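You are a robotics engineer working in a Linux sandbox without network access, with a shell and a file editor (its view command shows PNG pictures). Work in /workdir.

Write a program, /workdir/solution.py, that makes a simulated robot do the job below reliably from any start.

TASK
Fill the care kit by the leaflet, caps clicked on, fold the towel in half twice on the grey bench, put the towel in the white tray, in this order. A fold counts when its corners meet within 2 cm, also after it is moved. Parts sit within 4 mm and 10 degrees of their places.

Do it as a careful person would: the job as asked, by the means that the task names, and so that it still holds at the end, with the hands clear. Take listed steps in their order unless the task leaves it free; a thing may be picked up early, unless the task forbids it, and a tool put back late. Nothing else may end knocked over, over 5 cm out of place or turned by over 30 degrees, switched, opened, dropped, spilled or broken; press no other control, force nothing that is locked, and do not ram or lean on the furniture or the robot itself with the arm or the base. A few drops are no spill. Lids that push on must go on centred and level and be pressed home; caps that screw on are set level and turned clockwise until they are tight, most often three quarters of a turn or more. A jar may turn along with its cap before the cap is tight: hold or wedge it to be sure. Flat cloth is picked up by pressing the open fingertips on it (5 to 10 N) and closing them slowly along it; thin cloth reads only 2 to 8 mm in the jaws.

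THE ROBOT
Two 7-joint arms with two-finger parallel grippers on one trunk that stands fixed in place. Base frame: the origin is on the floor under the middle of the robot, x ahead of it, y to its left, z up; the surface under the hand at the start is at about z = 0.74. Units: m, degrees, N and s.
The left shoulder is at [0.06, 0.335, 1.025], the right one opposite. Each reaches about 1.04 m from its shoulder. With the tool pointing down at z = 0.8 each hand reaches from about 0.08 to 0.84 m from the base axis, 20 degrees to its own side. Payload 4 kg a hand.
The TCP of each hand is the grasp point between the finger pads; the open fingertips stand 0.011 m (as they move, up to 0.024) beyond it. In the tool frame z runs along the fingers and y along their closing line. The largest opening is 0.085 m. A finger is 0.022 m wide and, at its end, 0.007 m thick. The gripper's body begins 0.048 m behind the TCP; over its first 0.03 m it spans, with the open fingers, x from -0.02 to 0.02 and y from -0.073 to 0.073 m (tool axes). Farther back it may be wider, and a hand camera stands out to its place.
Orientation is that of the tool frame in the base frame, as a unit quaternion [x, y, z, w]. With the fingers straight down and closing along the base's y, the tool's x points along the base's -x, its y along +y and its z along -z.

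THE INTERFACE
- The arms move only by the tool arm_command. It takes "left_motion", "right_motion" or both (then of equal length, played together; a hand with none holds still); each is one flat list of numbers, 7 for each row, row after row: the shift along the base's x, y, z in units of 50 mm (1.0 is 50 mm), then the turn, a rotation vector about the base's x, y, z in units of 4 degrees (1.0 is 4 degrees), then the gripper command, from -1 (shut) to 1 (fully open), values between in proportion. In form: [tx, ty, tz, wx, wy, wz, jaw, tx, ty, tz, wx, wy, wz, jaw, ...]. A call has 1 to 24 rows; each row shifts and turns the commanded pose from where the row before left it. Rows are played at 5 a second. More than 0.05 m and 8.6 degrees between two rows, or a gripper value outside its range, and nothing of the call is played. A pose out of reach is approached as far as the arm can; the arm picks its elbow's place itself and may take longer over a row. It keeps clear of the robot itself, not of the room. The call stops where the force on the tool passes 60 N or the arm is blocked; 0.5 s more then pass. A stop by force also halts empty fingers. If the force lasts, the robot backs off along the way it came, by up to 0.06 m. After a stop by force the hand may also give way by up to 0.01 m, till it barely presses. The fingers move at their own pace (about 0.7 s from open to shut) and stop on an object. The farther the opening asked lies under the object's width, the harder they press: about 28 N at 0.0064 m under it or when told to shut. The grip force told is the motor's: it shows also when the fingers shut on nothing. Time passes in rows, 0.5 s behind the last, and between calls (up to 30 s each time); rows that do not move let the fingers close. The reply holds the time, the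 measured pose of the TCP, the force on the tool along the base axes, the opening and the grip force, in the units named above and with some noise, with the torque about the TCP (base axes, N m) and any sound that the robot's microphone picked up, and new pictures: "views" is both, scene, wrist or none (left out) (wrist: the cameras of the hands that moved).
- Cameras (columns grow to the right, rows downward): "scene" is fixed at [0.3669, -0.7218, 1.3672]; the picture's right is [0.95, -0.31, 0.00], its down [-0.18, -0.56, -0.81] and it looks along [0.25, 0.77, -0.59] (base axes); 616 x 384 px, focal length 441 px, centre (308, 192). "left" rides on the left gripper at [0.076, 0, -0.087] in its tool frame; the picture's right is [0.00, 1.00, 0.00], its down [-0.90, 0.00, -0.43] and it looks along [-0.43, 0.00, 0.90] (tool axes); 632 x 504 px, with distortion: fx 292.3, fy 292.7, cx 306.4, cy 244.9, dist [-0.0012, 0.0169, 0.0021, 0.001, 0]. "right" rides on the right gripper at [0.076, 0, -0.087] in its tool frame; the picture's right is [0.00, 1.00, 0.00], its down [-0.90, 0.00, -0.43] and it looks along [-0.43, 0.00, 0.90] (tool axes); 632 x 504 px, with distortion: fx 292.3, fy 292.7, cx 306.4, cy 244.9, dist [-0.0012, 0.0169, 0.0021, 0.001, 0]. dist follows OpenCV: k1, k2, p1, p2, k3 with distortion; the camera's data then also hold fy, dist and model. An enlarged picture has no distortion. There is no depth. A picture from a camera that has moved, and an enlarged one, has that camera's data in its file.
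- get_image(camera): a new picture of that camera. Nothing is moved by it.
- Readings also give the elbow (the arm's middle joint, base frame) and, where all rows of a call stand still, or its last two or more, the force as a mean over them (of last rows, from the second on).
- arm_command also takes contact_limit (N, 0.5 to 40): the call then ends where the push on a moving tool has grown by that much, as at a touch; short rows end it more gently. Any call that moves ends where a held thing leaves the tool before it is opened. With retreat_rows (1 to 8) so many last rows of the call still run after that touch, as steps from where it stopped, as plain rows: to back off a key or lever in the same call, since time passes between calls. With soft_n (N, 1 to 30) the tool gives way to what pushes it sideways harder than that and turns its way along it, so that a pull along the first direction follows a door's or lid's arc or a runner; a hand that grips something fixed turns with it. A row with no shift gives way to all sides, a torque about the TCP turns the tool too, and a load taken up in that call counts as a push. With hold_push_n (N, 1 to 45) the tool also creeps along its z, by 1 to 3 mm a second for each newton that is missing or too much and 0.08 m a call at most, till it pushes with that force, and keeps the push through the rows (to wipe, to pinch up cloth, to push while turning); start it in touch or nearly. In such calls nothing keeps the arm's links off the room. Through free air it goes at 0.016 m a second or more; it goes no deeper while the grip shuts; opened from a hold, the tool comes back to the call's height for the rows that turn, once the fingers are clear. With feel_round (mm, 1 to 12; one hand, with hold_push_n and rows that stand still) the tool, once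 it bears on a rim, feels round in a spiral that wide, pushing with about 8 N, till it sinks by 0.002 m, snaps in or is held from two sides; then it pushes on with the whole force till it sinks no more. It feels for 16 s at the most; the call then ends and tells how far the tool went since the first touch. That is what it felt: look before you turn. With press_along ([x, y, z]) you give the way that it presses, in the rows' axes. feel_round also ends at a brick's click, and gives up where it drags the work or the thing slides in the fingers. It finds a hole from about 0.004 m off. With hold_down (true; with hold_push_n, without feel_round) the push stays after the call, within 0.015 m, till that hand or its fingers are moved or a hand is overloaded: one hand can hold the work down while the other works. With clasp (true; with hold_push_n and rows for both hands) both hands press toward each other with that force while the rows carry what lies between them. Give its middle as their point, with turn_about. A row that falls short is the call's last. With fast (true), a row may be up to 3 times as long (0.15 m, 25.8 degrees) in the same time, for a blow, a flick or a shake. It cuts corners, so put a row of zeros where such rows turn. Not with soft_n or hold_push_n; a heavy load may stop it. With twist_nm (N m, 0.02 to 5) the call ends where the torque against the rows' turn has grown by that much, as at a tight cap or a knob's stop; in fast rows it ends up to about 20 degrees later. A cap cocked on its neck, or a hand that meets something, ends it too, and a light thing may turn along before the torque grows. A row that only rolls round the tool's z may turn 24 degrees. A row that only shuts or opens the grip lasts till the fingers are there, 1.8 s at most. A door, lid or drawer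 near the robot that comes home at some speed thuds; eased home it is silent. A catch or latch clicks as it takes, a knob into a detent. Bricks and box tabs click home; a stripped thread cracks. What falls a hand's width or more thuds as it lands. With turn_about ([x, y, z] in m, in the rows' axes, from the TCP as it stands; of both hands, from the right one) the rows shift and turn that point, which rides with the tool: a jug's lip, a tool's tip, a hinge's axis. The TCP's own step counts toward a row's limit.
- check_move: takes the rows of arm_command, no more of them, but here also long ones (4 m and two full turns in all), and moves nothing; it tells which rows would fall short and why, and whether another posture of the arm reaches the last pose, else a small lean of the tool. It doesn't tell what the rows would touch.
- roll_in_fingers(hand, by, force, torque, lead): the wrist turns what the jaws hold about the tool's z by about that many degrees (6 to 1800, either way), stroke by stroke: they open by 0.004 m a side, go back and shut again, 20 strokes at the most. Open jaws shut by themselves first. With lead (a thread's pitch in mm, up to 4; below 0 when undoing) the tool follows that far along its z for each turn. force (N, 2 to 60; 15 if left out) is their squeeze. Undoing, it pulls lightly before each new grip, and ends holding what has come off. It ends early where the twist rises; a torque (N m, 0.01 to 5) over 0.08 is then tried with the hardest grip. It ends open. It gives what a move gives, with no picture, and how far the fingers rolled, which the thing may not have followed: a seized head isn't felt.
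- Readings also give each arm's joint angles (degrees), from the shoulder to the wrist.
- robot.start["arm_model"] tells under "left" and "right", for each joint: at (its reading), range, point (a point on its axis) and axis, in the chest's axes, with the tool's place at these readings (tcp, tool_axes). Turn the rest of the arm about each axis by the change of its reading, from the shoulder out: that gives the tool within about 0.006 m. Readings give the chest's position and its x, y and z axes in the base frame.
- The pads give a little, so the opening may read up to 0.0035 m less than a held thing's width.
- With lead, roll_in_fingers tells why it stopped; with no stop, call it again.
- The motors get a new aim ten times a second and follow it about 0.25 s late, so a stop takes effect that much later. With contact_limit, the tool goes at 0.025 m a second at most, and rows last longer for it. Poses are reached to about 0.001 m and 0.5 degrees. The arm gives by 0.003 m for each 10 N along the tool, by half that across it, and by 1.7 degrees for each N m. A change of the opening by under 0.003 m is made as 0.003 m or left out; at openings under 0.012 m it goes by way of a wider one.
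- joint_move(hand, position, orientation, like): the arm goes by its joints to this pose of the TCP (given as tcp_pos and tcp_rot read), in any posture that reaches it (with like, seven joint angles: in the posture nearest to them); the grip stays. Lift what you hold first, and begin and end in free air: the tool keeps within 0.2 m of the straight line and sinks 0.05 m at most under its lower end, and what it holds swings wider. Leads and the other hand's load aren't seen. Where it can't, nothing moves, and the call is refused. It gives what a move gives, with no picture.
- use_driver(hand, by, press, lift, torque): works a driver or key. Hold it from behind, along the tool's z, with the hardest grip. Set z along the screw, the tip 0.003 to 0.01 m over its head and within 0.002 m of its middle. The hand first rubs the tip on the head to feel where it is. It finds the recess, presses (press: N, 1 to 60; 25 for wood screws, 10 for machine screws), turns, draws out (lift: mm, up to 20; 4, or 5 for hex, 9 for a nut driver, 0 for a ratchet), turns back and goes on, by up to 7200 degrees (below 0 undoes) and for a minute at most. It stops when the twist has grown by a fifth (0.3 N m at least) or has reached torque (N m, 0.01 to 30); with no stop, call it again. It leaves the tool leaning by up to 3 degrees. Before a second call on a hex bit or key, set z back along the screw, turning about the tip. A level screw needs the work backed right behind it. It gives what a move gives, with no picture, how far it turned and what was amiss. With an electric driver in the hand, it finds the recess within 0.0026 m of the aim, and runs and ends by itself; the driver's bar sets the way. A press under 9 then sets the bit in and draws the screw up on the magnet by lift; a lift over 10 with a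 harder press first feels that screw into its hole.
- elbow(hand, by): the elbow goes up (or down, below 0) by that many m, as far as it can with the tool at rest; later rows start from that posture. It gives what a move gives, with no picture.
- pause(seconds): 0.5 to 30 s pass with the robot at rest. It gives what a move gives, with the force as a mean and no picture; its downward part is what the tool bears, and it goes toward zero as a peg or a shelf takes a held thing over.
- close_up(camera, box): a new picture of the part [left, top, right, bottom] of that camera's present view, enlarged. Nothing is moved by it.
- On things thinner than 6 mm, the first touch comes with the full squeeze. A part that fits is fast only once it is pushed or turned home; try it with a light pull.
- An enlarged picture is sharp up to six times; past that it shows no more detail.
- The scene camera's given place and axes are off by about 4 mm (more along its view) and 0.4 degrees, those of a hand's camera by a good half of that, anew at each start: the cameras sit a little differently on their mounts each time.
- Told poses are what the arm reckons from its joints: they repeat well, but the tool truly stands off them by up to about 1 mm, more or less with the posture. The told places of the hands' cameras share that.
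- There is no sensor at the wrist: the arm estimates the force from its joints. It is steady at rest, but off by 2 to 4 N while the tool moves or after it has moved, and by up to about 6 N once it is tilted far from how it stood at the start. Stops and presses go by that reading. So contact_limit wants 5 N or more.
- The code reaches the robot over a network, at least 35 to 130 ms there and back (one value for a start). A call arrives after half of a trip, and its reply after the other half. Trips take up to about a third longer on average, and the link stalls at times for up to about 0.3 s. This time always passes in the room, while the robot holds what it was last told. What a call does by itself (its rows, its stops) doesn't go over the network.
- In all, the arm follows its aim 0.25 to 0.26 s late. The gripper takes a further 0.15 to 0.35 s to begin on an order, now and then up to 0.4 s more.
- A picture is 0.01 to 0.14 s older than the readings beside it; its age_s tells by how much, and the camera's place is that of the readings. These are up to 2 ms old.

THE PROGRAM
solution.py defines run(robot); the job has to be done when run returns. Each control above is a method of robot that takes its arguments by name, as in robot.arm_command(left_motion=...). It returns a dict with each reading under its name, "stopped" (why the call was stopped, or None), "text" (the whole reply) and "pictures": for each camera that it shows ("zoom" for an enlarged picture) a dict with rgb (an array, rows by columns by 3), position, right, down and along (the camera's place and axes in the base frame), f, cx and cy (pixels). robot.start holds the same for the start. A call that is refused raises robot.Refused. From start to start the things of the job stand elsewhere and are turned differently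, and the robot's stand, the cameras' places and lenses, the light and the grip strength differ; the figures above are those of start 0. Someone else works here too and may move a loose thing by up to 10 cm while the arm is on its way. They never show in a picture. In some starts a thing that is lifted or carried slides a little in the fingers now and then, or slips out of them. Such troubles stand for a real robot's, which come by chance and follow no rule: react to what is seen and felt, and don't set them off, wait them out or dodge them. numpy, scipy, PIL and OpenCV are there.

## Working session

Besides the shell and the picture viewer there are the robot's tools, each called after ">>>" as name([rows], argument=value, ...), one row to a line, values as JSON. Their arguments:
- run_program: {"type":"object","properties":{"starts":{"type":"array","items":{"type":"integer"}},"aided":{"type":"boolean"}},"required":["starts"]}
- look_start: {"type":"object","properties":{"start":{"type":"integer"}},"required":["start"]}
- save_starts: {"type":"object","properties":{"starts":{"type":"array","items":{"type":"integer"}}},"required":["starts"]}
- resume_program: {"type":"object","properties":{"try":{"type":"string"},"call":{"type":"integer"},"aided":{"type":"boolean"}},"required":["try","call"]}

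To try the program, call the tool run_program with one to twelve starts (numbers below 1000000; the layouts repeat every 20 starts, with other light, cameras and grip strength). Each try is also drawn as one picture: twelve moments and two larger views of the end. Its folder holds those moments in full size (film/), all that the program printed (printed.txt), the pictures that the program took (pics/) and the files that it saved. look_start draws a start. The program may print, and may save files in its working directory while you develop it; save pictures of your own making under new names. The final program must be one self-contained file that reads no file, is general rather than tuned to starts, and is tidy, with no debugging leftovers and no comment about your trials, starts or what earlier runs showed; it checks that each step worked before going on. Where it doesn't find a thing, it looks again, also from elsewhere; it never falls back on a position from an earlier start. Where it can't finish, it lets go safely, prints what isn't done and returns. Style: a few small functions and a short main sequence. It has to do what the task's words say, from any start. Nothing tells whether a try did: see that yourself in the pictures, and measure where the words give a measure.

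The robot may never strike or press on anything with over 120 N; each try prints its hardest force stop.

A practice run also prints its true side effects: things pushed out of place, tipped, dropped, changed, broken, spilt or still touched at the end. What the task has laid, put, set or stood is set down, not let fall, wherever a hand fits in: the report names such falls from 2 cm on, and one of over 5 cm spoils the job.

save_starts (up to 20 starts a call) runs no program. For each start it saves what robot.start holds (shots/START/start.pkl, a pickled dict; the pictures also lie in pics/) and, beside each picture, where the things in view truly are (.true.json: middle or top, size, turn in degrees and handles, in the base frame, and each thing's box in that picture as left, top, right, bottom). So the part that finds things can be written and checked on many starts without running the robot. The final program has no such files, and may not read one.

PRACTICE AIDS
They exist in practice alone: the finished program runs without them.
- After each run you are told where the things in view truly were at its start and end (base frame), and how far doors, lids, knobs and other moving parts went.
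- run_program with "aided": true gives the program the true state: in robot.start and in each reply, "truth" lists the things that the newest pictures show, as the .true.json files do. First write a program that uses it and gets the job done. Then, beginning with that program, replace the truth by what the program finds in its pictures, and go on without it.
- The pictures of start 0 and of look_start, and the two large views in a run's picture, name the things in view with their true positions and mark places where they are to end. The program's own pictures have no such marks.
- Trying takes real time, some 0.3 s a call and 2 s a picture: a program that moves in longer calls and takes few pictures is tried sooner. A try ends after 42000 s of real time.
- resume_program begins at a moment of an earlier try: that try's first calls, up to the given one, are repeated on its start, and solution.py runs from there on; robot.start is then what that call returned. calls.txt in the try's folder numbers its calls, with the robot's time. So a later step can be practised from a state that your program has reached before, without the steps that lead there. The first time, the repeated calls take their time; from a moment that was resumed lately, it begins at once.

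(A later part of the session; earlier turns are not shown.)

```bash
cd /workdir
cat v5.py; cat dr.py; cat f3.py; cat z2.py; ls runs | tail -14; ls runs/052_start168 | head -50; cat trays.json | head -c 1500
```

```text
import sys,glob,pickle,json,re,numpy as np,cv2
from sol import *
from dev import loadpic
tiles=[]
for s in sys.argv[2:]:
    d=f'runs/{sys.argv[1]}_start{s}'
    a=pickle.load(open(d+'/snap_00_look.pkl','rb')); J=[json.loads(l) for l in open(d+'/joints.jsonl')]
    t=float(re.search(r'pressed\s+t([\d.]+)',open(d+'/log.txt').read())[1]); r=[r for r in J if abs(r['t']-t)<0.1][0]
    c=a['corners']; plan=Plan(c.mean(axis=0),0.16,0.0006,0.745); im=plan.draw(a['wide']['left'],a['wide']['left']['rgb'])[::-1,::-1,::-1].copy()
    px=lambda p:tuple(int(v) for v in (plan.size-1-plan.index(p))[::-1])
    for j,k in enumerate(c): cv2.circle(im,px(k),4,[(0,0,255),(0,255,0),(255,0,0),(255,0,255)][j],-1)
    for h in HANDS:
        R=Rotation.from_quat(r[h]['q'])
        for sd in(-1,1):
            e=[np.array(r[h]['p'])+R.apply([x,sd*0.022,0.022]) for x in(-0.011,0.011)]; cv2.line(im,px(e[0]),px(e[1]),(0,0,0),2)
    tiles.append(im)
    b=pickle.load(open(d+'/snap_02_look.pkl','rb')); c=b['corners']; plan=Plan(c.mean(axis=0),0.2,0.00075,0.745); im=plan.draw(b['wide']['left'],b['wide']['left']['rgb'])[::-1,::-1,::-1].copy()
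    for j,k in enumerate(c): cv2.circle(im,px(k),4,[(0,0,255),(0,255,0),(255,0,0),(255,0,255)][j],-1)
    tiles.append(im)
tiles=[cv2.resize(t,(440,440)) for t in tiles]
cv2.imwrite('viz/a.png',np.vstack([np.hstack(tiles[0::2]),np.hstack(tiles[1::2])]))
"""droop of the corners after the slide for fold 2: own corner numbers and (y-left, z)"""
import sys,glob,numpy as np,dev
for run in sys.argv[1:]:
  for d in sorted(glob.glob(f'runs/{run}_start*')):
    s=int(d.split('start')[-1]); left=(dev.BENCH[s%20][1]+0.6425)*1000
    L=open(d+'/log.txt').read().split('\n'); out=[]; k=0
    for i,l in enumerate(L):
        tag=l.split(' ')[0]
        if ' real' not in l: continue
        try: c=np.array(eval(L[i+1].strip().split(']]')[0]+']]'))
        except Exception: continue
        if tag=='lifted': out.append('P')
        if tag=='shut': out.append('w%s'%l.split('|l')[1].split('|')[0].split('w')[-1].strip()+'/'+l.split('w')[-1])
        if tag=='FOLD1': k=1
        if tag=='slid' and k<2:
            j=np.argsort(-c[:,1])[:1+k]; j=j[np.argsort(c[j,2])]
            out.append(('S2' if k else 's1')+''.join(f' c{m}({c[m,1]-left:.0f},{c[m,2]})' for m in j)); k*=2
    print(run,s,' '.join(out))
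"""corners at a tag relative to the lowest one"""
import sys,glob,numpy as np
for run in sys.argv[2:]:
  for d in sorted(glob.glob(f'runs/{run}_start*')):
    L=open(d+'/log.txt').read().split('\n'); out=[]
    for i,l in enumerate(L):
        tag=l.split(' ')[0]
        if ' real' in l and tag in sys.argv[1].split(','):
            c=np.array(eval(L[i+1].strip().split(']]')[0]+']]')); m=c[3]*[1,1,0]
            out.append(tag[:5]+' '+' '.join(f'{j}:'+','.join(map(str,c[j]-m)) for j in(0,2,1)))
    if out: print(run,d.split('start')[-1],' | '.join(out))
"""z2.py ncols width  RUN_start:tag:cam[:w] ...  (tag may be regex; cam scene/left/right; w = wide picture)"""
import sys,glob,pickle,re,numpy as np,cv2
from sol import project
cols,W=int(sys.argv[1]),int(sys.argv[2]); tiles=[]
for a in sys.argv[3:]:
    run,tag,cams,*w=a.split(':')
    r,ss=run.split('_')
    for s in ss.split(','):
      for f in sorted(glob.glob(f'runs/{r}_start{s}/snap_*.pkl')):
        name=f.split('snap_')[-1][:-4]
        if not re.fullmatch(r'(\d+_)?('+tag+')(_\\w+)?',name): continue
        d=pickle.load(open(f,'rb'))
        for cam in cams.split(','):
            p=d['wide' if w else 'zoom'].get(cam)
            if p is None: continue
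            im=p['rgb'][:,:,::-1].copy(); k=W/im.shape[1]; im=cv2.resize(im,(W,int(W*0.8)),interpolation=cv2.INTER_AREA); ky=im.shape[0]/p['rgb'].shape[0]
            for j,(u,v) in enumerate(project(p,d['corners'])):
                if abs(u)<5000 and abs(v)<5000: cv2.circle(im,(int(u*k),int(v*ky)),2,[(0,0,255),(0,255,0),(255,0,0),(255,0,255)][j],-1)
            cv2.putText(im,f'{s} {name} {cam[0]}',(3,12),0,0.42,(0,0,0),3); cv2.putText(im,f'{s} {name} {cam[0]}',(3,12),0,0.42,(255,255,255),1)
            tiles.append(im)
while len(tiles)%cols: tiles.append(tiles[0]*0)
cv2.imwrite('viz/a.png',np.vstack([np.hstack(tiles[i:i+cols]) for i in range(0,len(tiles),cols)]))
print(len(tiles))
051_start10
051_start6
052_start160
052_start161
052_start162
052_start165
052_start166
052_start167
052_start168
052_start169
052_start170
052_start172
052_start178
052_start179
calls.txt
film
film.png
joints.jsonl
log.txt
pics
printed.txt
snap_00_look.pkl
snap_01_lifted.pkl
snap_02_look.pkl
snap_03_find.pkl
snap_04_find.pkl
snap_05_find.pkl
snap_06_under.pkl
snap_07_gripped.pkl
snap_08_lifted.pkl
snap_09_arc.pkl
snap_10_arc.pkl
snap_11_off.pkl
snap_12_FOLD1.pkl
snap_13_find.pkl
snap_14_find.pkl
snap_15_under.pkl
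snap_16_gripped.pkl
snap_17_arc2.pkl
snap_18_over.pkl
snap_19_off.pkl
snap_20_find.pkl
snap_21_FOLD2.pkl
snap_22_find.pkl
snap_23_under.pkl
snap_24_gripped.pkl
snap_25_offered.pkl
snap_26_passed.pkl
snap_27_overtray.pkl
snap_28_laid.pkl
snap_29_off.pkl
snap_30_END.pkl
solution.py
{"0": [0.571, -0.221, 165.0], "1": [0.536, -0.372, 1.0], "2": [0.555, -0.325, 172.0], "3": [0.532, -0.418, -14.0], "4": [0.471, -0.333, -21.0], "5": [0.418, -0.404, 83.0], "6": [0.565, -0.218, -14.0], "7": [0.628, -0.425, 75.0], "8": [0.346, -0.428, -10.0], "9": [0.533, -0.183, -176.0], "10": [0.36, -0.478, 17.0], "11": [0.417, -0.382, 165.0], "12": [0.419, -0.351, -99.0], "13": [0.503, -0.4, -90.0], "14": [0.515, -0.288, 178.0], "15": [0.511, -0.341, -175.0], "16": [0.538, -0.286, -148.0], "17": [0.55, -0.323, 31.0], "18": [0.531, -0.253, -8.0], "19": [0.488, -0.366, -21.0]}
```

```bash
cd /workdir && python3 v5.py 052 160 161 162 165 168 178 && python3 dr.py 052 050
```

```text
052 160 w3.3/8.1 P s1 c2(26,-7) P S2 c1(22,-12) c2(20,2)
052 161 w3.2/4.0 P s1 c2(26,-12) P S2 c1(6,-23) c2(26,-2)
052 162 w7.6/4.3 P s1 c2(29,-3) P S2 c1(15,-22) c2(26,-11)
052 165 w5.6/5.6 P s1 c2(28,-5) P S2 c1(11,-26) c2(32,-6)
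052 166 w3.5/8.0 P s1 c2(27,0) P S2 c1(11,-22) c2(25,1)
052 167 w4.3/10.8 P s1 c2(29,-9) P S2 c1(8,-25) c2(31,-6)
052 168 w4.8/5.2 P s1 c2(26,-5) P S2 c1(26,-12) c2(25,-1)
052 169 w4.9/3.5 P s1 c2(28,-9) P S2 c1(18,-17) c2(26,-3)
052 170 w3.2/8.0 P w6.9/2.3 P w6.9/3.7 P s1 c3(-8,1) s1 c3(-9,1) s1 c3(-9,1)
052 172 w8.1/3.9 P s1 c2(29,-11) P S2 c1(13,-20) c2(27,-2)
052 178 w7.3/3.2 P s1 c2(27,-3) P S2 c1(20,-24) c2(33,-7)
052 179 w5.0/7.6 P w2.6/7.3 P w2.3/5.9 P s1 c2(22,-9) P
050 140 w5.8/6.8 P s1 c2(28,-9) P S2 c1(16,-21) c2(26,0)
050 141 w2.8/6.4 P s1 c2(28,-4) P S2 c1(6,-21) c2(26,-4)
050 142 w7.6/4.9 P s1 c2(28,-2) P s1 c1(8,-25) P S2 c2(27,-11) c1(19,-6)
050 143 w3.2/3.2 P s1 c2(27,-2) P s1 c1(15,-21) P S2 c2(25,-16) c1(19,-9)
050 144 w4.4/3.2 P s1 c2(28,-6) P S2 c1(28,-8) c2(24,0)
050 145 w7.6/3.6 P s1 c2(28,-4) P s1 c1(8,-27) P S2 c2(20,-19) c1(21,-17)
050 146 w7.5/2.4 P s1 c2(22,1) P S2 c1(20,-13) c2(20,2)
050 147 w4.4/6.4 P s1 c2(29,-7) P S2 c1(10,-22) c2(28,-4)
050 149 w8.1/3.6 P s1 c2(26,-7) P s1 c1(-4,1) s1 c1(12,-2) P S2 c2(26,-15) c1(8,1)
050 150 w4.4/6.1 P s1 c2(26,-17) P S2 c1(19,-18) c2(27,-7)
050 151 w8.5/3.2 P s1 c2(28,-7) P S2 c1(28,-14) c2(28,-7)
050 152 w4.0/10.7 P s1 c2(29,-4) P s1 c1(23,-24) P S2 c2(29,-5) c1(24,-3)
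```

View /workdir/viz/a.png

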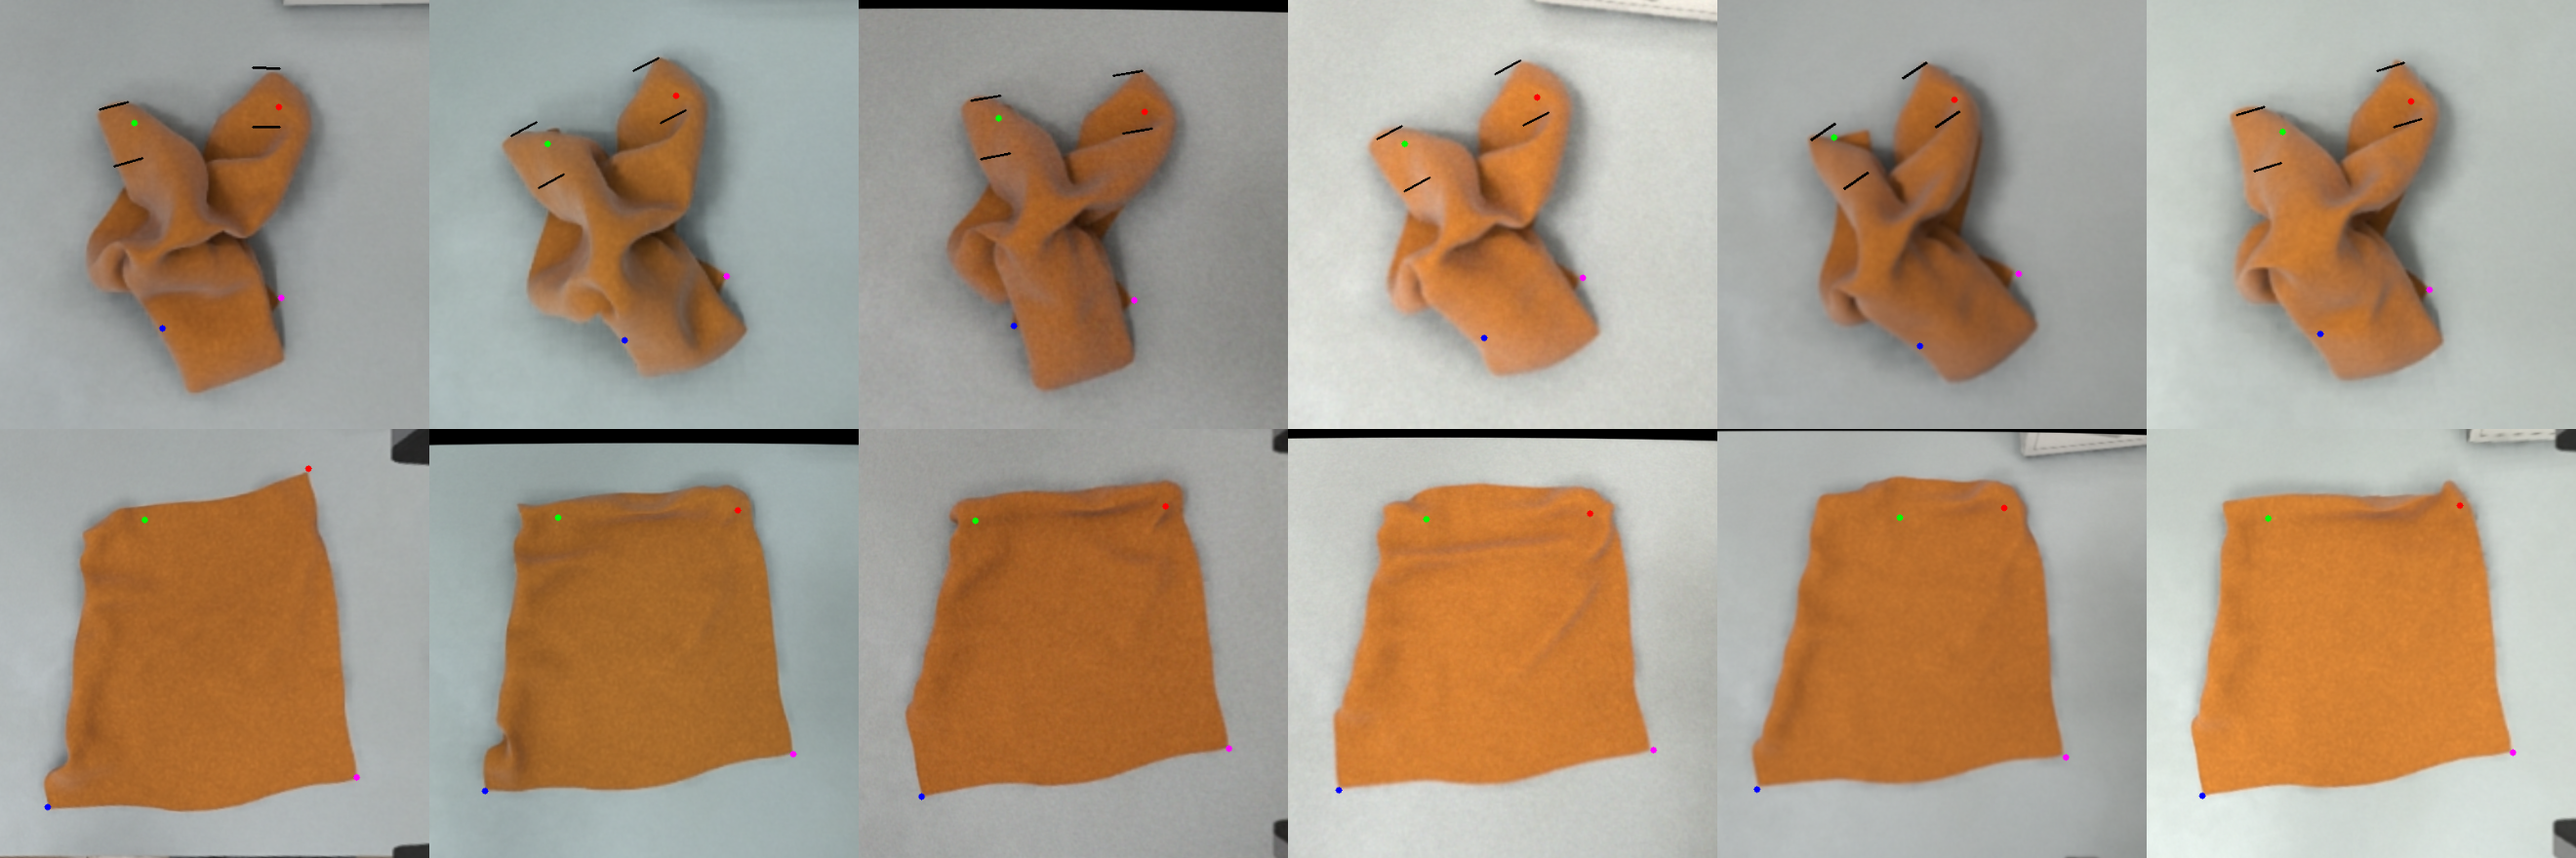

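```bash
cd /workdir && python3 f3.py FOLD1,over,FOLD2 052 && python3 f3.py FOLD1,FOLD2 050 && grep -h "left off\|stack err\|edge " runs/052_start16[0125789]/log.txt runs/052_start17[28]/log.txt | cut -c1-150; sed -n 255,270p src/d_fold.py
```

```text
052 160 FOLD1 0:-7,7,1 2:38,288,5 1:40,296,1 | over 0:-7,6,1 2:-11,29,15 1:-4,27,31 | FOLD2 0:-8,6,1 2:-15,25,2 1:-12,25,14
052 161 FOLD1 0:-6,5,4 2:54,286,10 1:61,289,1 | over 0:-7,2,4 2:-5,12,22 1:8,30,17 | FOLD2 0:-7,2,3 2:-5,4,5 1:11,28,18
052 162 FOLD1 0:1,-2,4 2:67,284,3 1:71,283,1 | over 0:2,-2,4 2:-4,13,25 1:10,31,14 | FOLD2 0:2,-2,2 2:-1,7,4 1:13,32,15
052 165 FOLD1 0:-5,7,5 2:64,284,9 1:74,290,1 | over 0:-7,6,5 2:-4,19,33 1:3,32,19 | FOLD2 0:-7,6,4 2:0,1,5 1:4,33,15
052 166 FOLD1 0:-15,9,1 2:37,283,11 1:45,292,1
052 167 FOLD1 0:10,-1,1 2:63,288,10 1:59,289,1 | over 0:10,-1,1 2:-11,1,16 1:9,32,10 | FOLD2 0:10,-1,1 2:-16,-1,1 1:8,27,23
052 168 FOLD1 0:2,1,5 2:50,286,6 1:52,291,1 | over 0:2,2,5 2:-9,21,22 1:-3,21,34 | FOLD2 0:3,2,3 2:-8,14,4 1:-3,15,6
052 169 FOLD1 0:-7,3,2 2:49,286,11 1:52,291,1 | over 0:-8,2,1 2:-8,13,22 1:-7,16,33 | FOLD2 0:-8,2,1 2:-19,8,1 1:-24,15,11
052 172 FOLD1 0:2,1,3 2:51,285,13 1:52,289,1 | over 0:3,1,1 2:-3,14,21 1:16,25,19 | FOLD2 0:2,2,1 2:2,2,5 1:20,28,18
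052 178 FOLD1 0:-1,4,3 2:41,286,12 1:51,293,1 | over 0:-2,5,2 2:-4,10,31 1:18,21,33 | FOLD2 0:-2,5,1 2:-5,-1,3 1:14,9,17
050 140 FOLD1 0:-3,2,4 2:30,287,7 1:31,291,1 | FOLD2 0:-4,2,3 2:1,-12,1 1:6,-4,14
050 141 FOLD1 0:-1,-1,4 2:23,286,14 1:25,289,1 | FOLD2 0:-1,0,1 2:9,-2,9 1:-14,51,31
050 142 FOLD1 0:-8,-3,8 2:33,294,1 1:30,286,2 | FOLD2 0:-9,-2,8 2:22,-17,11 1:14,-15,14
050 143 FOLD1 0:-7,-1,3 2:32,291,2 1:35,282,3 | FOLD2 0:-7,-2,3 2:-25,-7,1 1:26,-25,12
050 144 FOLD1 0:-6,2,5 2:27,289,3 1:26,294,1 | FOLD2 0:-7,2,2 2:-2,-4,4 1:-7,2,7
050 145 FOLD1 0:-6,1,1 2:24,294,1 1:27,293,3 | FOLD2 0:-7,0,1 2:-3,1,11 1:-2,-4,11
050 146 FOLD1 0:-4,4,3 2:28,284,10 1:29,291,1 | FOLD2 0:-3,5,3 2:23,-5,5 1:36,-2,13
050 147 FOLD1 0:-2,2,5 2:34,290,6 1:36,290,1 | FOLD2 0:-5,3,3 2:5,-2,4 1:-15,25,26
050 149 FOLD1 0:-2,-21,8 2:23,294,2 1:27,270,3 | FOLD2 0:-3,-19,8 2:22,-24,2 1:11,-7,15
050 150 FOLD1 0:2,-2,7 2:39,290,6 1:39,289,3 | FOLD2 0:2,-1,7 2:31,-14,5 1:31,-6,11
050 151 FOLD1 0:2,0,5 2:41,290,6 1:48,291,4 | FOLD2 0:2,1,1 2:-2,7,4 1:61,102,18
050 152 FOLD1 0:-4,-2,2 2:26,294,3 1:24,290,2 | FOLD2 0:-5,-3,3 2:31,-15,7 1:24,-18,9
   edge 0.0 overhang 0.023
    left off [[-29, 1, -21]]
   edge 0.0 overhang 0.023
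    left off [[-23, -3, -25], [-31, -3, -15]]
   stack err [[-7, 8], [1, 2]]
    left off [[11, 1, -43], [29, 9, -34], [32, 1, -36], [1, 2, -42]]
   edge 0.0 overhang 0.022
    left off [[-27, -1, -24]]
   edge 0.0 overhang 0.022
    left off [[-13, 1, -1], [-26, 10, -19]]
   stack err [[-7, -1], [0, -3]]
    left off [[-11, 2, -34], [1, 6, -5], [-11, 5, -32], [-17, 4, -29]]
   edge 0.0 overhang 0.025
    left off [[-26, 3, -23]]
   edge 0.0 overhang 0.025
    left off [[-14, -1, -1], [-27, 1, -25]]
   stack err [[-6, -2], [-4, -4]]
    left off [[-5, 1, -36], [17, 5, -5], [5, 4, -34], [-1, 2, -36]]
   edge 0.0 overhang 0.024
    left off [[-27, 2, -23]]
   edge 0.0 overhang 0.026
   edge 0.0 overhang 0.024
    left off [[-18, 1, -7], [-24, 2, -30]]
   stack err [[-8, 2], [-1, -3]]
    left off [[-10, 1, -32], [8, 5, -11], [-17, 5, -30], [-19, 3, -29]]
   edge -0.001 overhang 0.024
    left off [[-27, -1, -23]]
   edge -0.0 overhang 0.027
    left off [[-15, -2, 2], [-40, 1, -27]]
   stack err [[-12, -1], [-2, -2]]
    left off [[-23, 0, -13], [12, 5, -2], [-7, 2, -38], [-18, 2, -22]]
   edge -0.002 overhang 0.022
    left off [[-30, 3, -21]]
   edge 0.0 overhang 0.029
    left off [[-26, -5, -24], [-33, 2, -19]]
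   stack err [[-2, 1], [-5, 0]]
    left off [[2, 1, -33], [15, 5, -27], [21, 4, -33], [3, 4, -37]]
   edge 0.0 overhang 0.023
    left off [[-25, 2, -23]]
   edge 0.0 overhang 0.023
    left off [[-24, -1, -26], [-27, 6, -22]]
   stack err [[-9, -3], [-1, -5]]
   edge 0.0 overhang 0.024
    left off [[-26, 1, -27]]
   edge 0.0 overhang 0.029
   edge -0.006 overhang 0.022
    left off [[-6, -1, -6], [-25, 4, -19]]
   stack err [[-4, -6], [-6, -7]]
    left off [[-13, 0, -30], [-1, 5, -1], [-13, 4, -29], [-12, 2, -33]]
   edge -0.001 overhang 0.023
    left off [[-29, 1, -21]]
   edge -0.002 overhang 0.028
    left off [[-4, 1, -21], [-27, 8, -30]]
   stack err [[-4, -3], [-3, -7]]
    left off [[-10, 2, -33], [-13, 5, -16], [-12, 4, -40], [-15, 3, -33]]

    def uncurl(self, x):
        """Bend the edge that the left hand holds upward, against a crease that would make the corner stand up after the fold."""
        roll = [{"left": self.at_edge(x, LIP, up, 0.0, t)} for up, t in np.linspace((0.001, FLAT), (0.006, -5), 6)]
        self.carry(*roll[1:], *roll[::-1])
        self.note("uncurled")

    def take_right(self, corner):
        """The left hand pinches the right side edge up. The right hand looks at the corner that then hangs free
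        from two sides, and shuts on it."""
        arms, yaw = self.arms, 270 + corner.angle
        pinch = touch_pose(corner.point(0.07 + BITE / 2, 0.028), PLY, yaw, (0.0, 0.0), BITE)
        lifted = touch_pose(corner.point(0.065, 0.028), 0.095, yaw, -35 * heading(corner.angle + 90), 0.0)
        tip = at_height(corner.point(0.03, -0.017), BENCH_Z + 0.035)

        def round_tip(back, *shifts):
```

```bash
cd /workdir && python3 z2.py 6 330 '052_168,178,160,162:gripped|arc2|off:scene'
```

```text
30
```

View /workdir/viz/a.png

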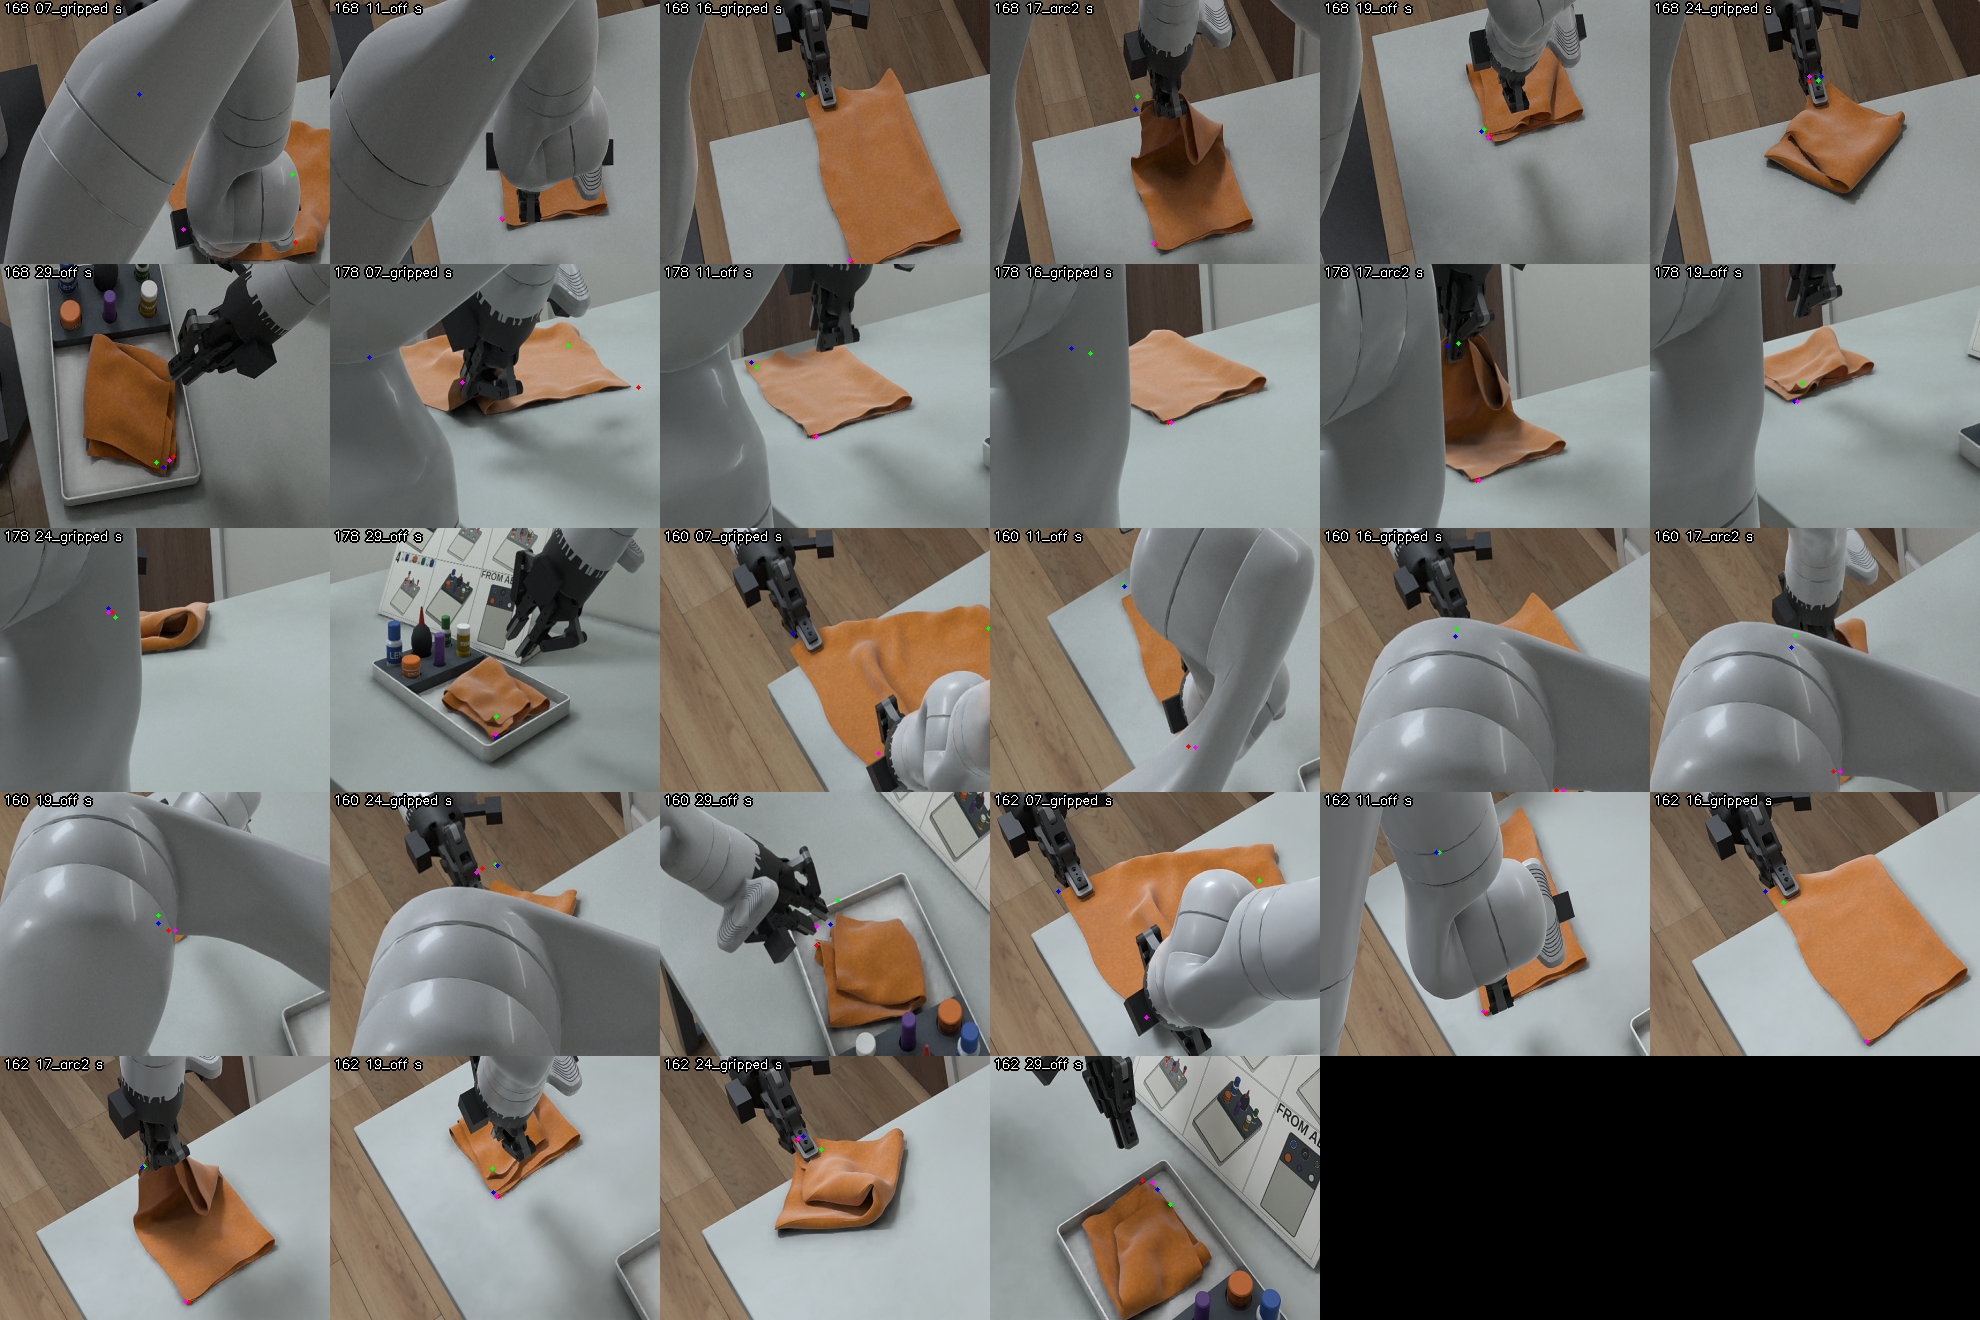

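```bash
cd /workdir && cat pv2.py; ls runs/050_start144 | tr '\n' ' '; diff <(sed -n '/def second_fold/,/stowing/p' old_src13/d_fold.py) /dev/null | cut -c1-170; grep -n "CFG.update\|STARTS=" exp_towel12.py
```

```text
"""pv2.py ncols width half 'RUN_s1,s2:tagregex:cam:cornerindex|m[:nth]' : plan views round one own corner"""
import sys,glob,pickle,re,numpy as np,cv2
from sol import *
cols,W,half=int(sys.argv[1]),int(sys.argv[2]),float(sys.argv[3]); tiles=[]
for a in sys.argv[4:]:
    run,tag,cam,which,*lim=a.split(':'); r,ss=run.split('_')
    for s in ss.split(','):
        fs=[f for f in sorted(glob.glob(f'runs/{r}_start{s}/snap_*.pkl')) if re.fullmatch(r'(\d+_)?('+tag+')',f.split('snap_')[-1][:-4])]
        if lim: fs=[fs[int(k)] for k in lim[0].split(',') if -len(fs)<=int(k)<len(fs)]
        for f in fs:
            d=pickle.load(open(f,'rb')); c=d['corners']; p=d['zoom'].get(cam) or d['wide'].get(cam)
            if p is None: continue
            ctr=c.mean(0) if which=='m' else c[int(which)]
            plan=Plan(ctr,half,2*half/W,BENCH_Z+0.003); im=plan.draw(p,p['rgb'])[::-1,::-1,::-1][:W,:W].copy()
            for j,k in enumerate(c):
                pp=p['position']; g=pp+(k-pp)*(plan.z-pp[2])/(k[2]-pp[2]); i,jj=plan.size-1-plan.index(g)
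                if abs(i)<5000 and abs(jj)<5000: cv2.circle(im,(int(jj),int(i)),2,[(0,0,255),(0,255,0),(255,0,0),(255,0,255)][j],-1)
            t=f"{s} {f.split('snap_')[-1][:-4]} z{((c[:,2]-.74)*1000).round().astype(int).tolist()}"; cv2.putText(im,t,(3,12),0,0.42,(0,0,0),3); cv2.putText(im,t,(3,12),0,0.42,(255,255,255),1); tiles.append(im)
while len(tiles)%cols: tiles.append(tiles[0]*0)
cv2.imwrite('viz/a.png',np.vstack([np.hstack(tiles[i:i+cols]) for i in range(0,len(tiles),cols)])); print(len(tiles))
calls.txt film film.png joints.jsonl log.txt pics printed.txt snap_00_look.pkl snap_01_lifted.pkl snap_02_look.pkl snap_03_find.pkl snap_04_flank.pkl snap_05_flank.pkl snap_06_find.pkl snap_07_find.pkl snap_08_gripped.pkl snap_09_lifted.pkl snap_10_arc.pkl snap_11_arc.pkl snap_12_off.pkl snap_13_FOLD1.pkl snap_14_find.pkl snap_15_find.pkl snap_16_gripped.pkl snap_17_uncurled.pkl snap_18_arc2.pkl snap_19_over.pkl snap_20_off.pkl snap_21_find.pkl snap_22_FOLD2.pkl snap_23_patted.pkl snap_24_straddled.pkl snap_25_hung.pkl snap_26_overtray.pkl snap_27_laid.pkl snap_28_freed.pkl snap_29_patted.pkl snap_30_patted.pkl snap_31_END.pkl solution.py 1,36d0
<     def second_fold(self):
<         """Pull the left end over the bench's edge, grip its middle and lay it onto the right end. Returns the corners there."""
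<         arms = self.arms
<         points, area = self.look(self.spot - 0.075 * X, 0.3)
<         corners = quad(points)
<         self.note("FOLD1")
<         print("quad", (corners * 1000).round().tolist(), np.round(cv2.minAreaRect((points * 1000).astype(np.float32))[1]), round(area, 4))
<         angle = bearing(corners[0] - corners[1]) - 90
<         end = self.take_over_edge(Corner("left", self.find(Corner("left", corners[0], angle), 0.03).place, angle), 2)
<         self.to_middle(end)
<         self.note("left off")
<         start, near = fingertip(arms.pose["left"])[:2], end - TOWEL_SIDE * Y + 0.012 * Y
< 
<         def arc(turn):
<             angle, share = bearing(end - near) - 90, (1 - heading(turn)[0]) / 2
<             goal = Corner("right", near, angle).point(MIDDLE - 0.002, end[1] - start[1] + 0.008)
<             return {"left": face_pose("left", start + share * (goal - start), 0.014 + 0.1 * heading(turn)[1], angle * turn / 180, 0.0,
<                                       np.clip(90 - turn, -40, FLAT))}
< 
<         self.carry(*map(arc, range(15, 106, 15)), rest=1, views="wrist")
<         self.note("arc2")
<         seen = tip_near(self.shape(arms.seen("left"), near, 0.16)[0], near, unit(X + Y), 0.06)
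<         near = seen.place if seen else near
<         self.note("stack", near)
<         self.carry(*map(arc, range(120, 181, 15)), speed=0.015, rest=1)
<         self.note("over")
<         self.withdraw({"left": -1.0})
<         return Corner("right", near, bearing(end - near) - 90)
< 
<     def to_middle(self, end):
<         self.uncurl(end[0] + AHEAD)
<         self.sweep({"left": self.arms.pose["left"]}, 0.028, {"left": -1.0})
<         if not self.shut_left(end[0] + MIDDLE, 2):
<             raise Spoilt("the left hand did not get the towel's end")
< 
<     # ------------------------------------------------------------ stowing
67:    CFG.update(v=('A1','A2','B')[k%3])
70:STARTS=[140,141,142,143,144,145,146,147,149,150,151,152]
```

```bash
cd /workdir && python3 pv2.py 7 290 0.17 '050_140,141,142,143,144,145,146,147,149,150,151,152:FOLD2:left:3:0' '052_160,161,162,165,167,168,169,172,178:FOLD2:left:3:0'
```

```text
21
```

View /workdir/viz/a.png

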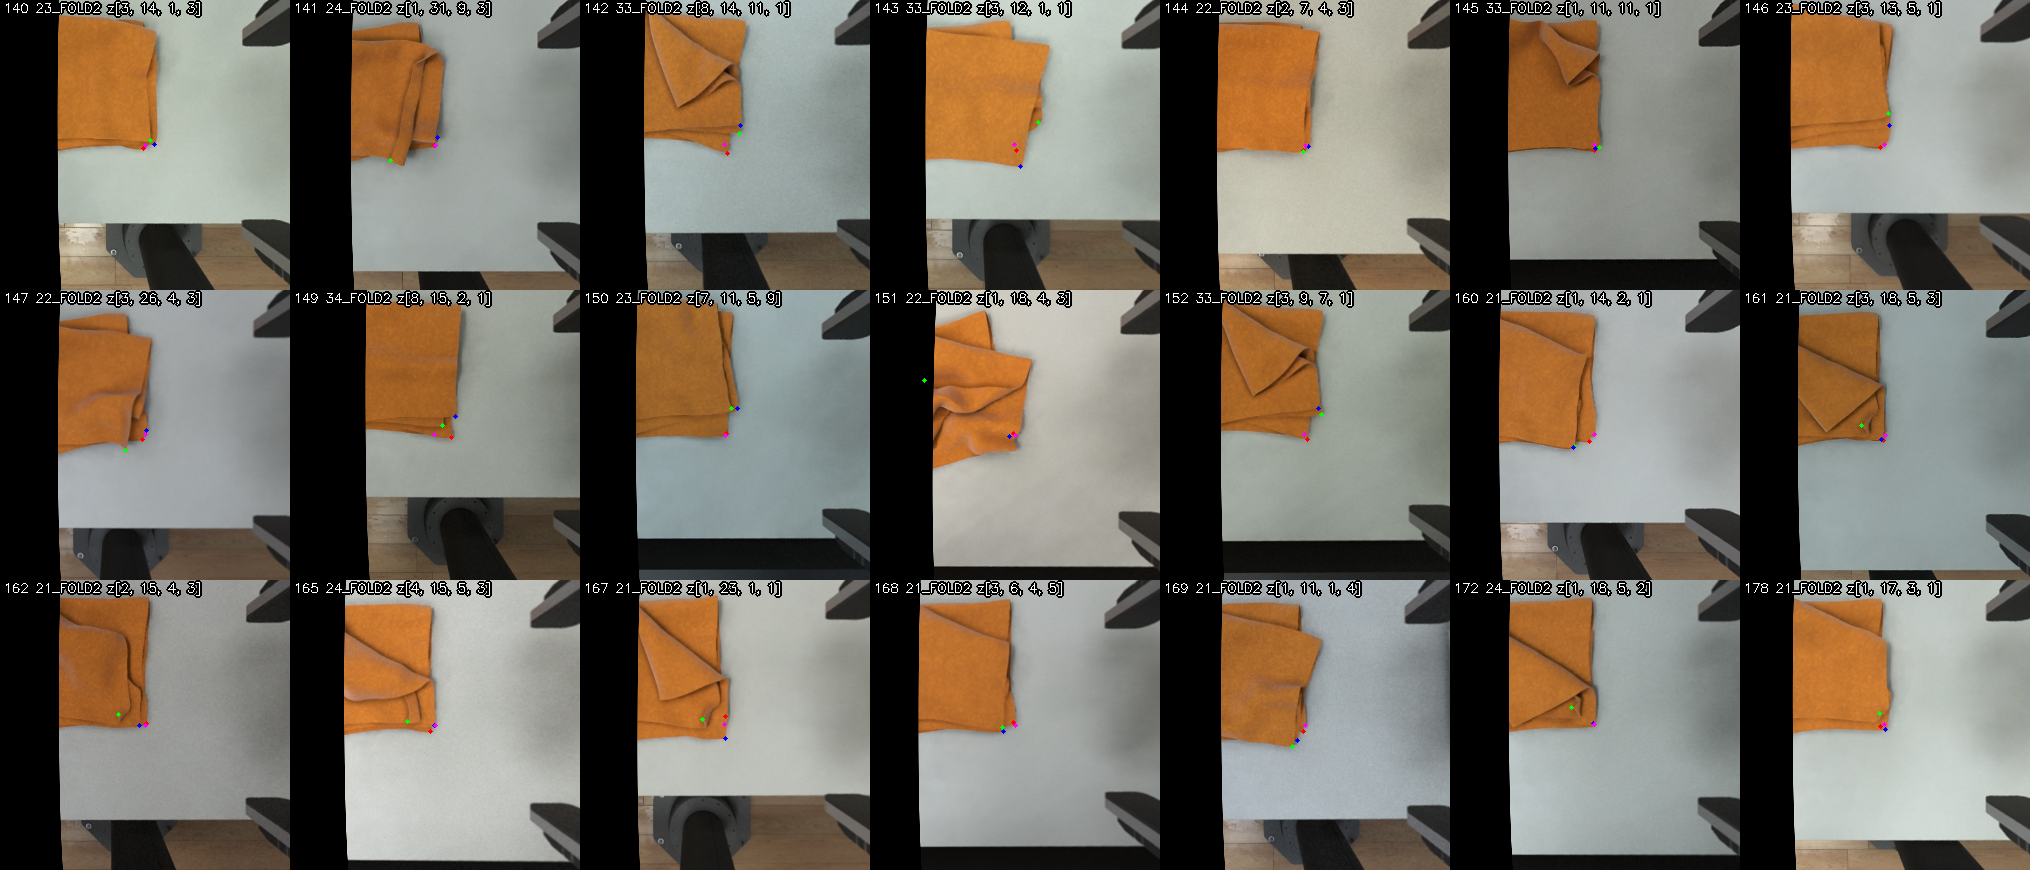

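```bash
cd /workdir
sed -n '/stowing/,$p' old_src8/d_fold.py 2>/dev/null | cut -c1-190 | head -70; ls old_src8; python3 f3.py FOLD2,END 045; ls runs/045_start41 | tr '\n' ' '
```

```text
a_base.py
b_kit.py
c_towel.py
d_fold.py
045 40 FOLD2 0:1,3,1 2:-1,-2,3 1:13,4,15 | END 0:9,1,5 2:3,1,8 1:11,-14,20
045 41 FOLD2 0:-1,1,2 2:-2,-4,7 1:2,12,23 | END 0:2,-9,14 2:7,8,29 1:18,-4,31
045 42 FOLD2 0:-3,10,3 2:2,3,4 1:13,16,22 | END 0:-50,-89,6 2:3,-6,6 1:2,-22,19
045 43 FOLD2 0:-2,0,1 2:0,-2,4 1:14,7,18 | END 0:-1,-4,6 2:2,1,9 1:10,10,21
045 48 END 0:-182,42,9 2:8,147,4 1:-156,282,26
045 53 FOLD2 0:-7,0,4 2:2,-4,6 1:25,4,15 | END 0:-39,17,81 2:12,16,1 1:-24,3,13
045 57 FOLD2 0:8,-5,1 2:7,-7,2 1:11,15,18 | END 0:7,-19,18 2:-2,-5,19 1:22,4,25
045 58 END 0:-4,-40,20 2:-111,222,2 1:28,115,1
045 67 FOLD2 0:-4,1,9 2:18,-4,21 1:5,-3,12 | END 0:15,-2,1 2:3,-16,2 1:10,-8,1
045 72 END 0:-37,225,13 2:28,-28,24 1:52,247,19
calls.txt film film.png joints.jsonl log.txt pics printed.txt snap_00_drawn.pkl snap_01_find.pkl snap_02_flank.pkl snap_03_round.pkl snap_04_rightgrip.pkl snap_05_find.pkl snap_06_under.pkl snap_07_gripped.pkl snap_08_held.pkl snap_09_drawn.pkl snap_10_arc.pkl snap_11_arc.pkl snap_12_arc.pkl snap_13_landed.pkl snap_14_off.pkl snap_15_find.pkl snap_16_under.pkl snap_17_gripped.pkl snap_18_arc2.pkl snap_19_arc2.pkl snap_20_over.pkl snap_21_off.pkl snap_22_find.pkl snap_23_under.pkl snap_24_gripped.pkl snap_25_offered.pkl snap_26_both.pkl snap_27_passed.pkl snap_28_overtray.pkl snap_29_laid.pkl snap_30_off.pkl solution.py 
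```

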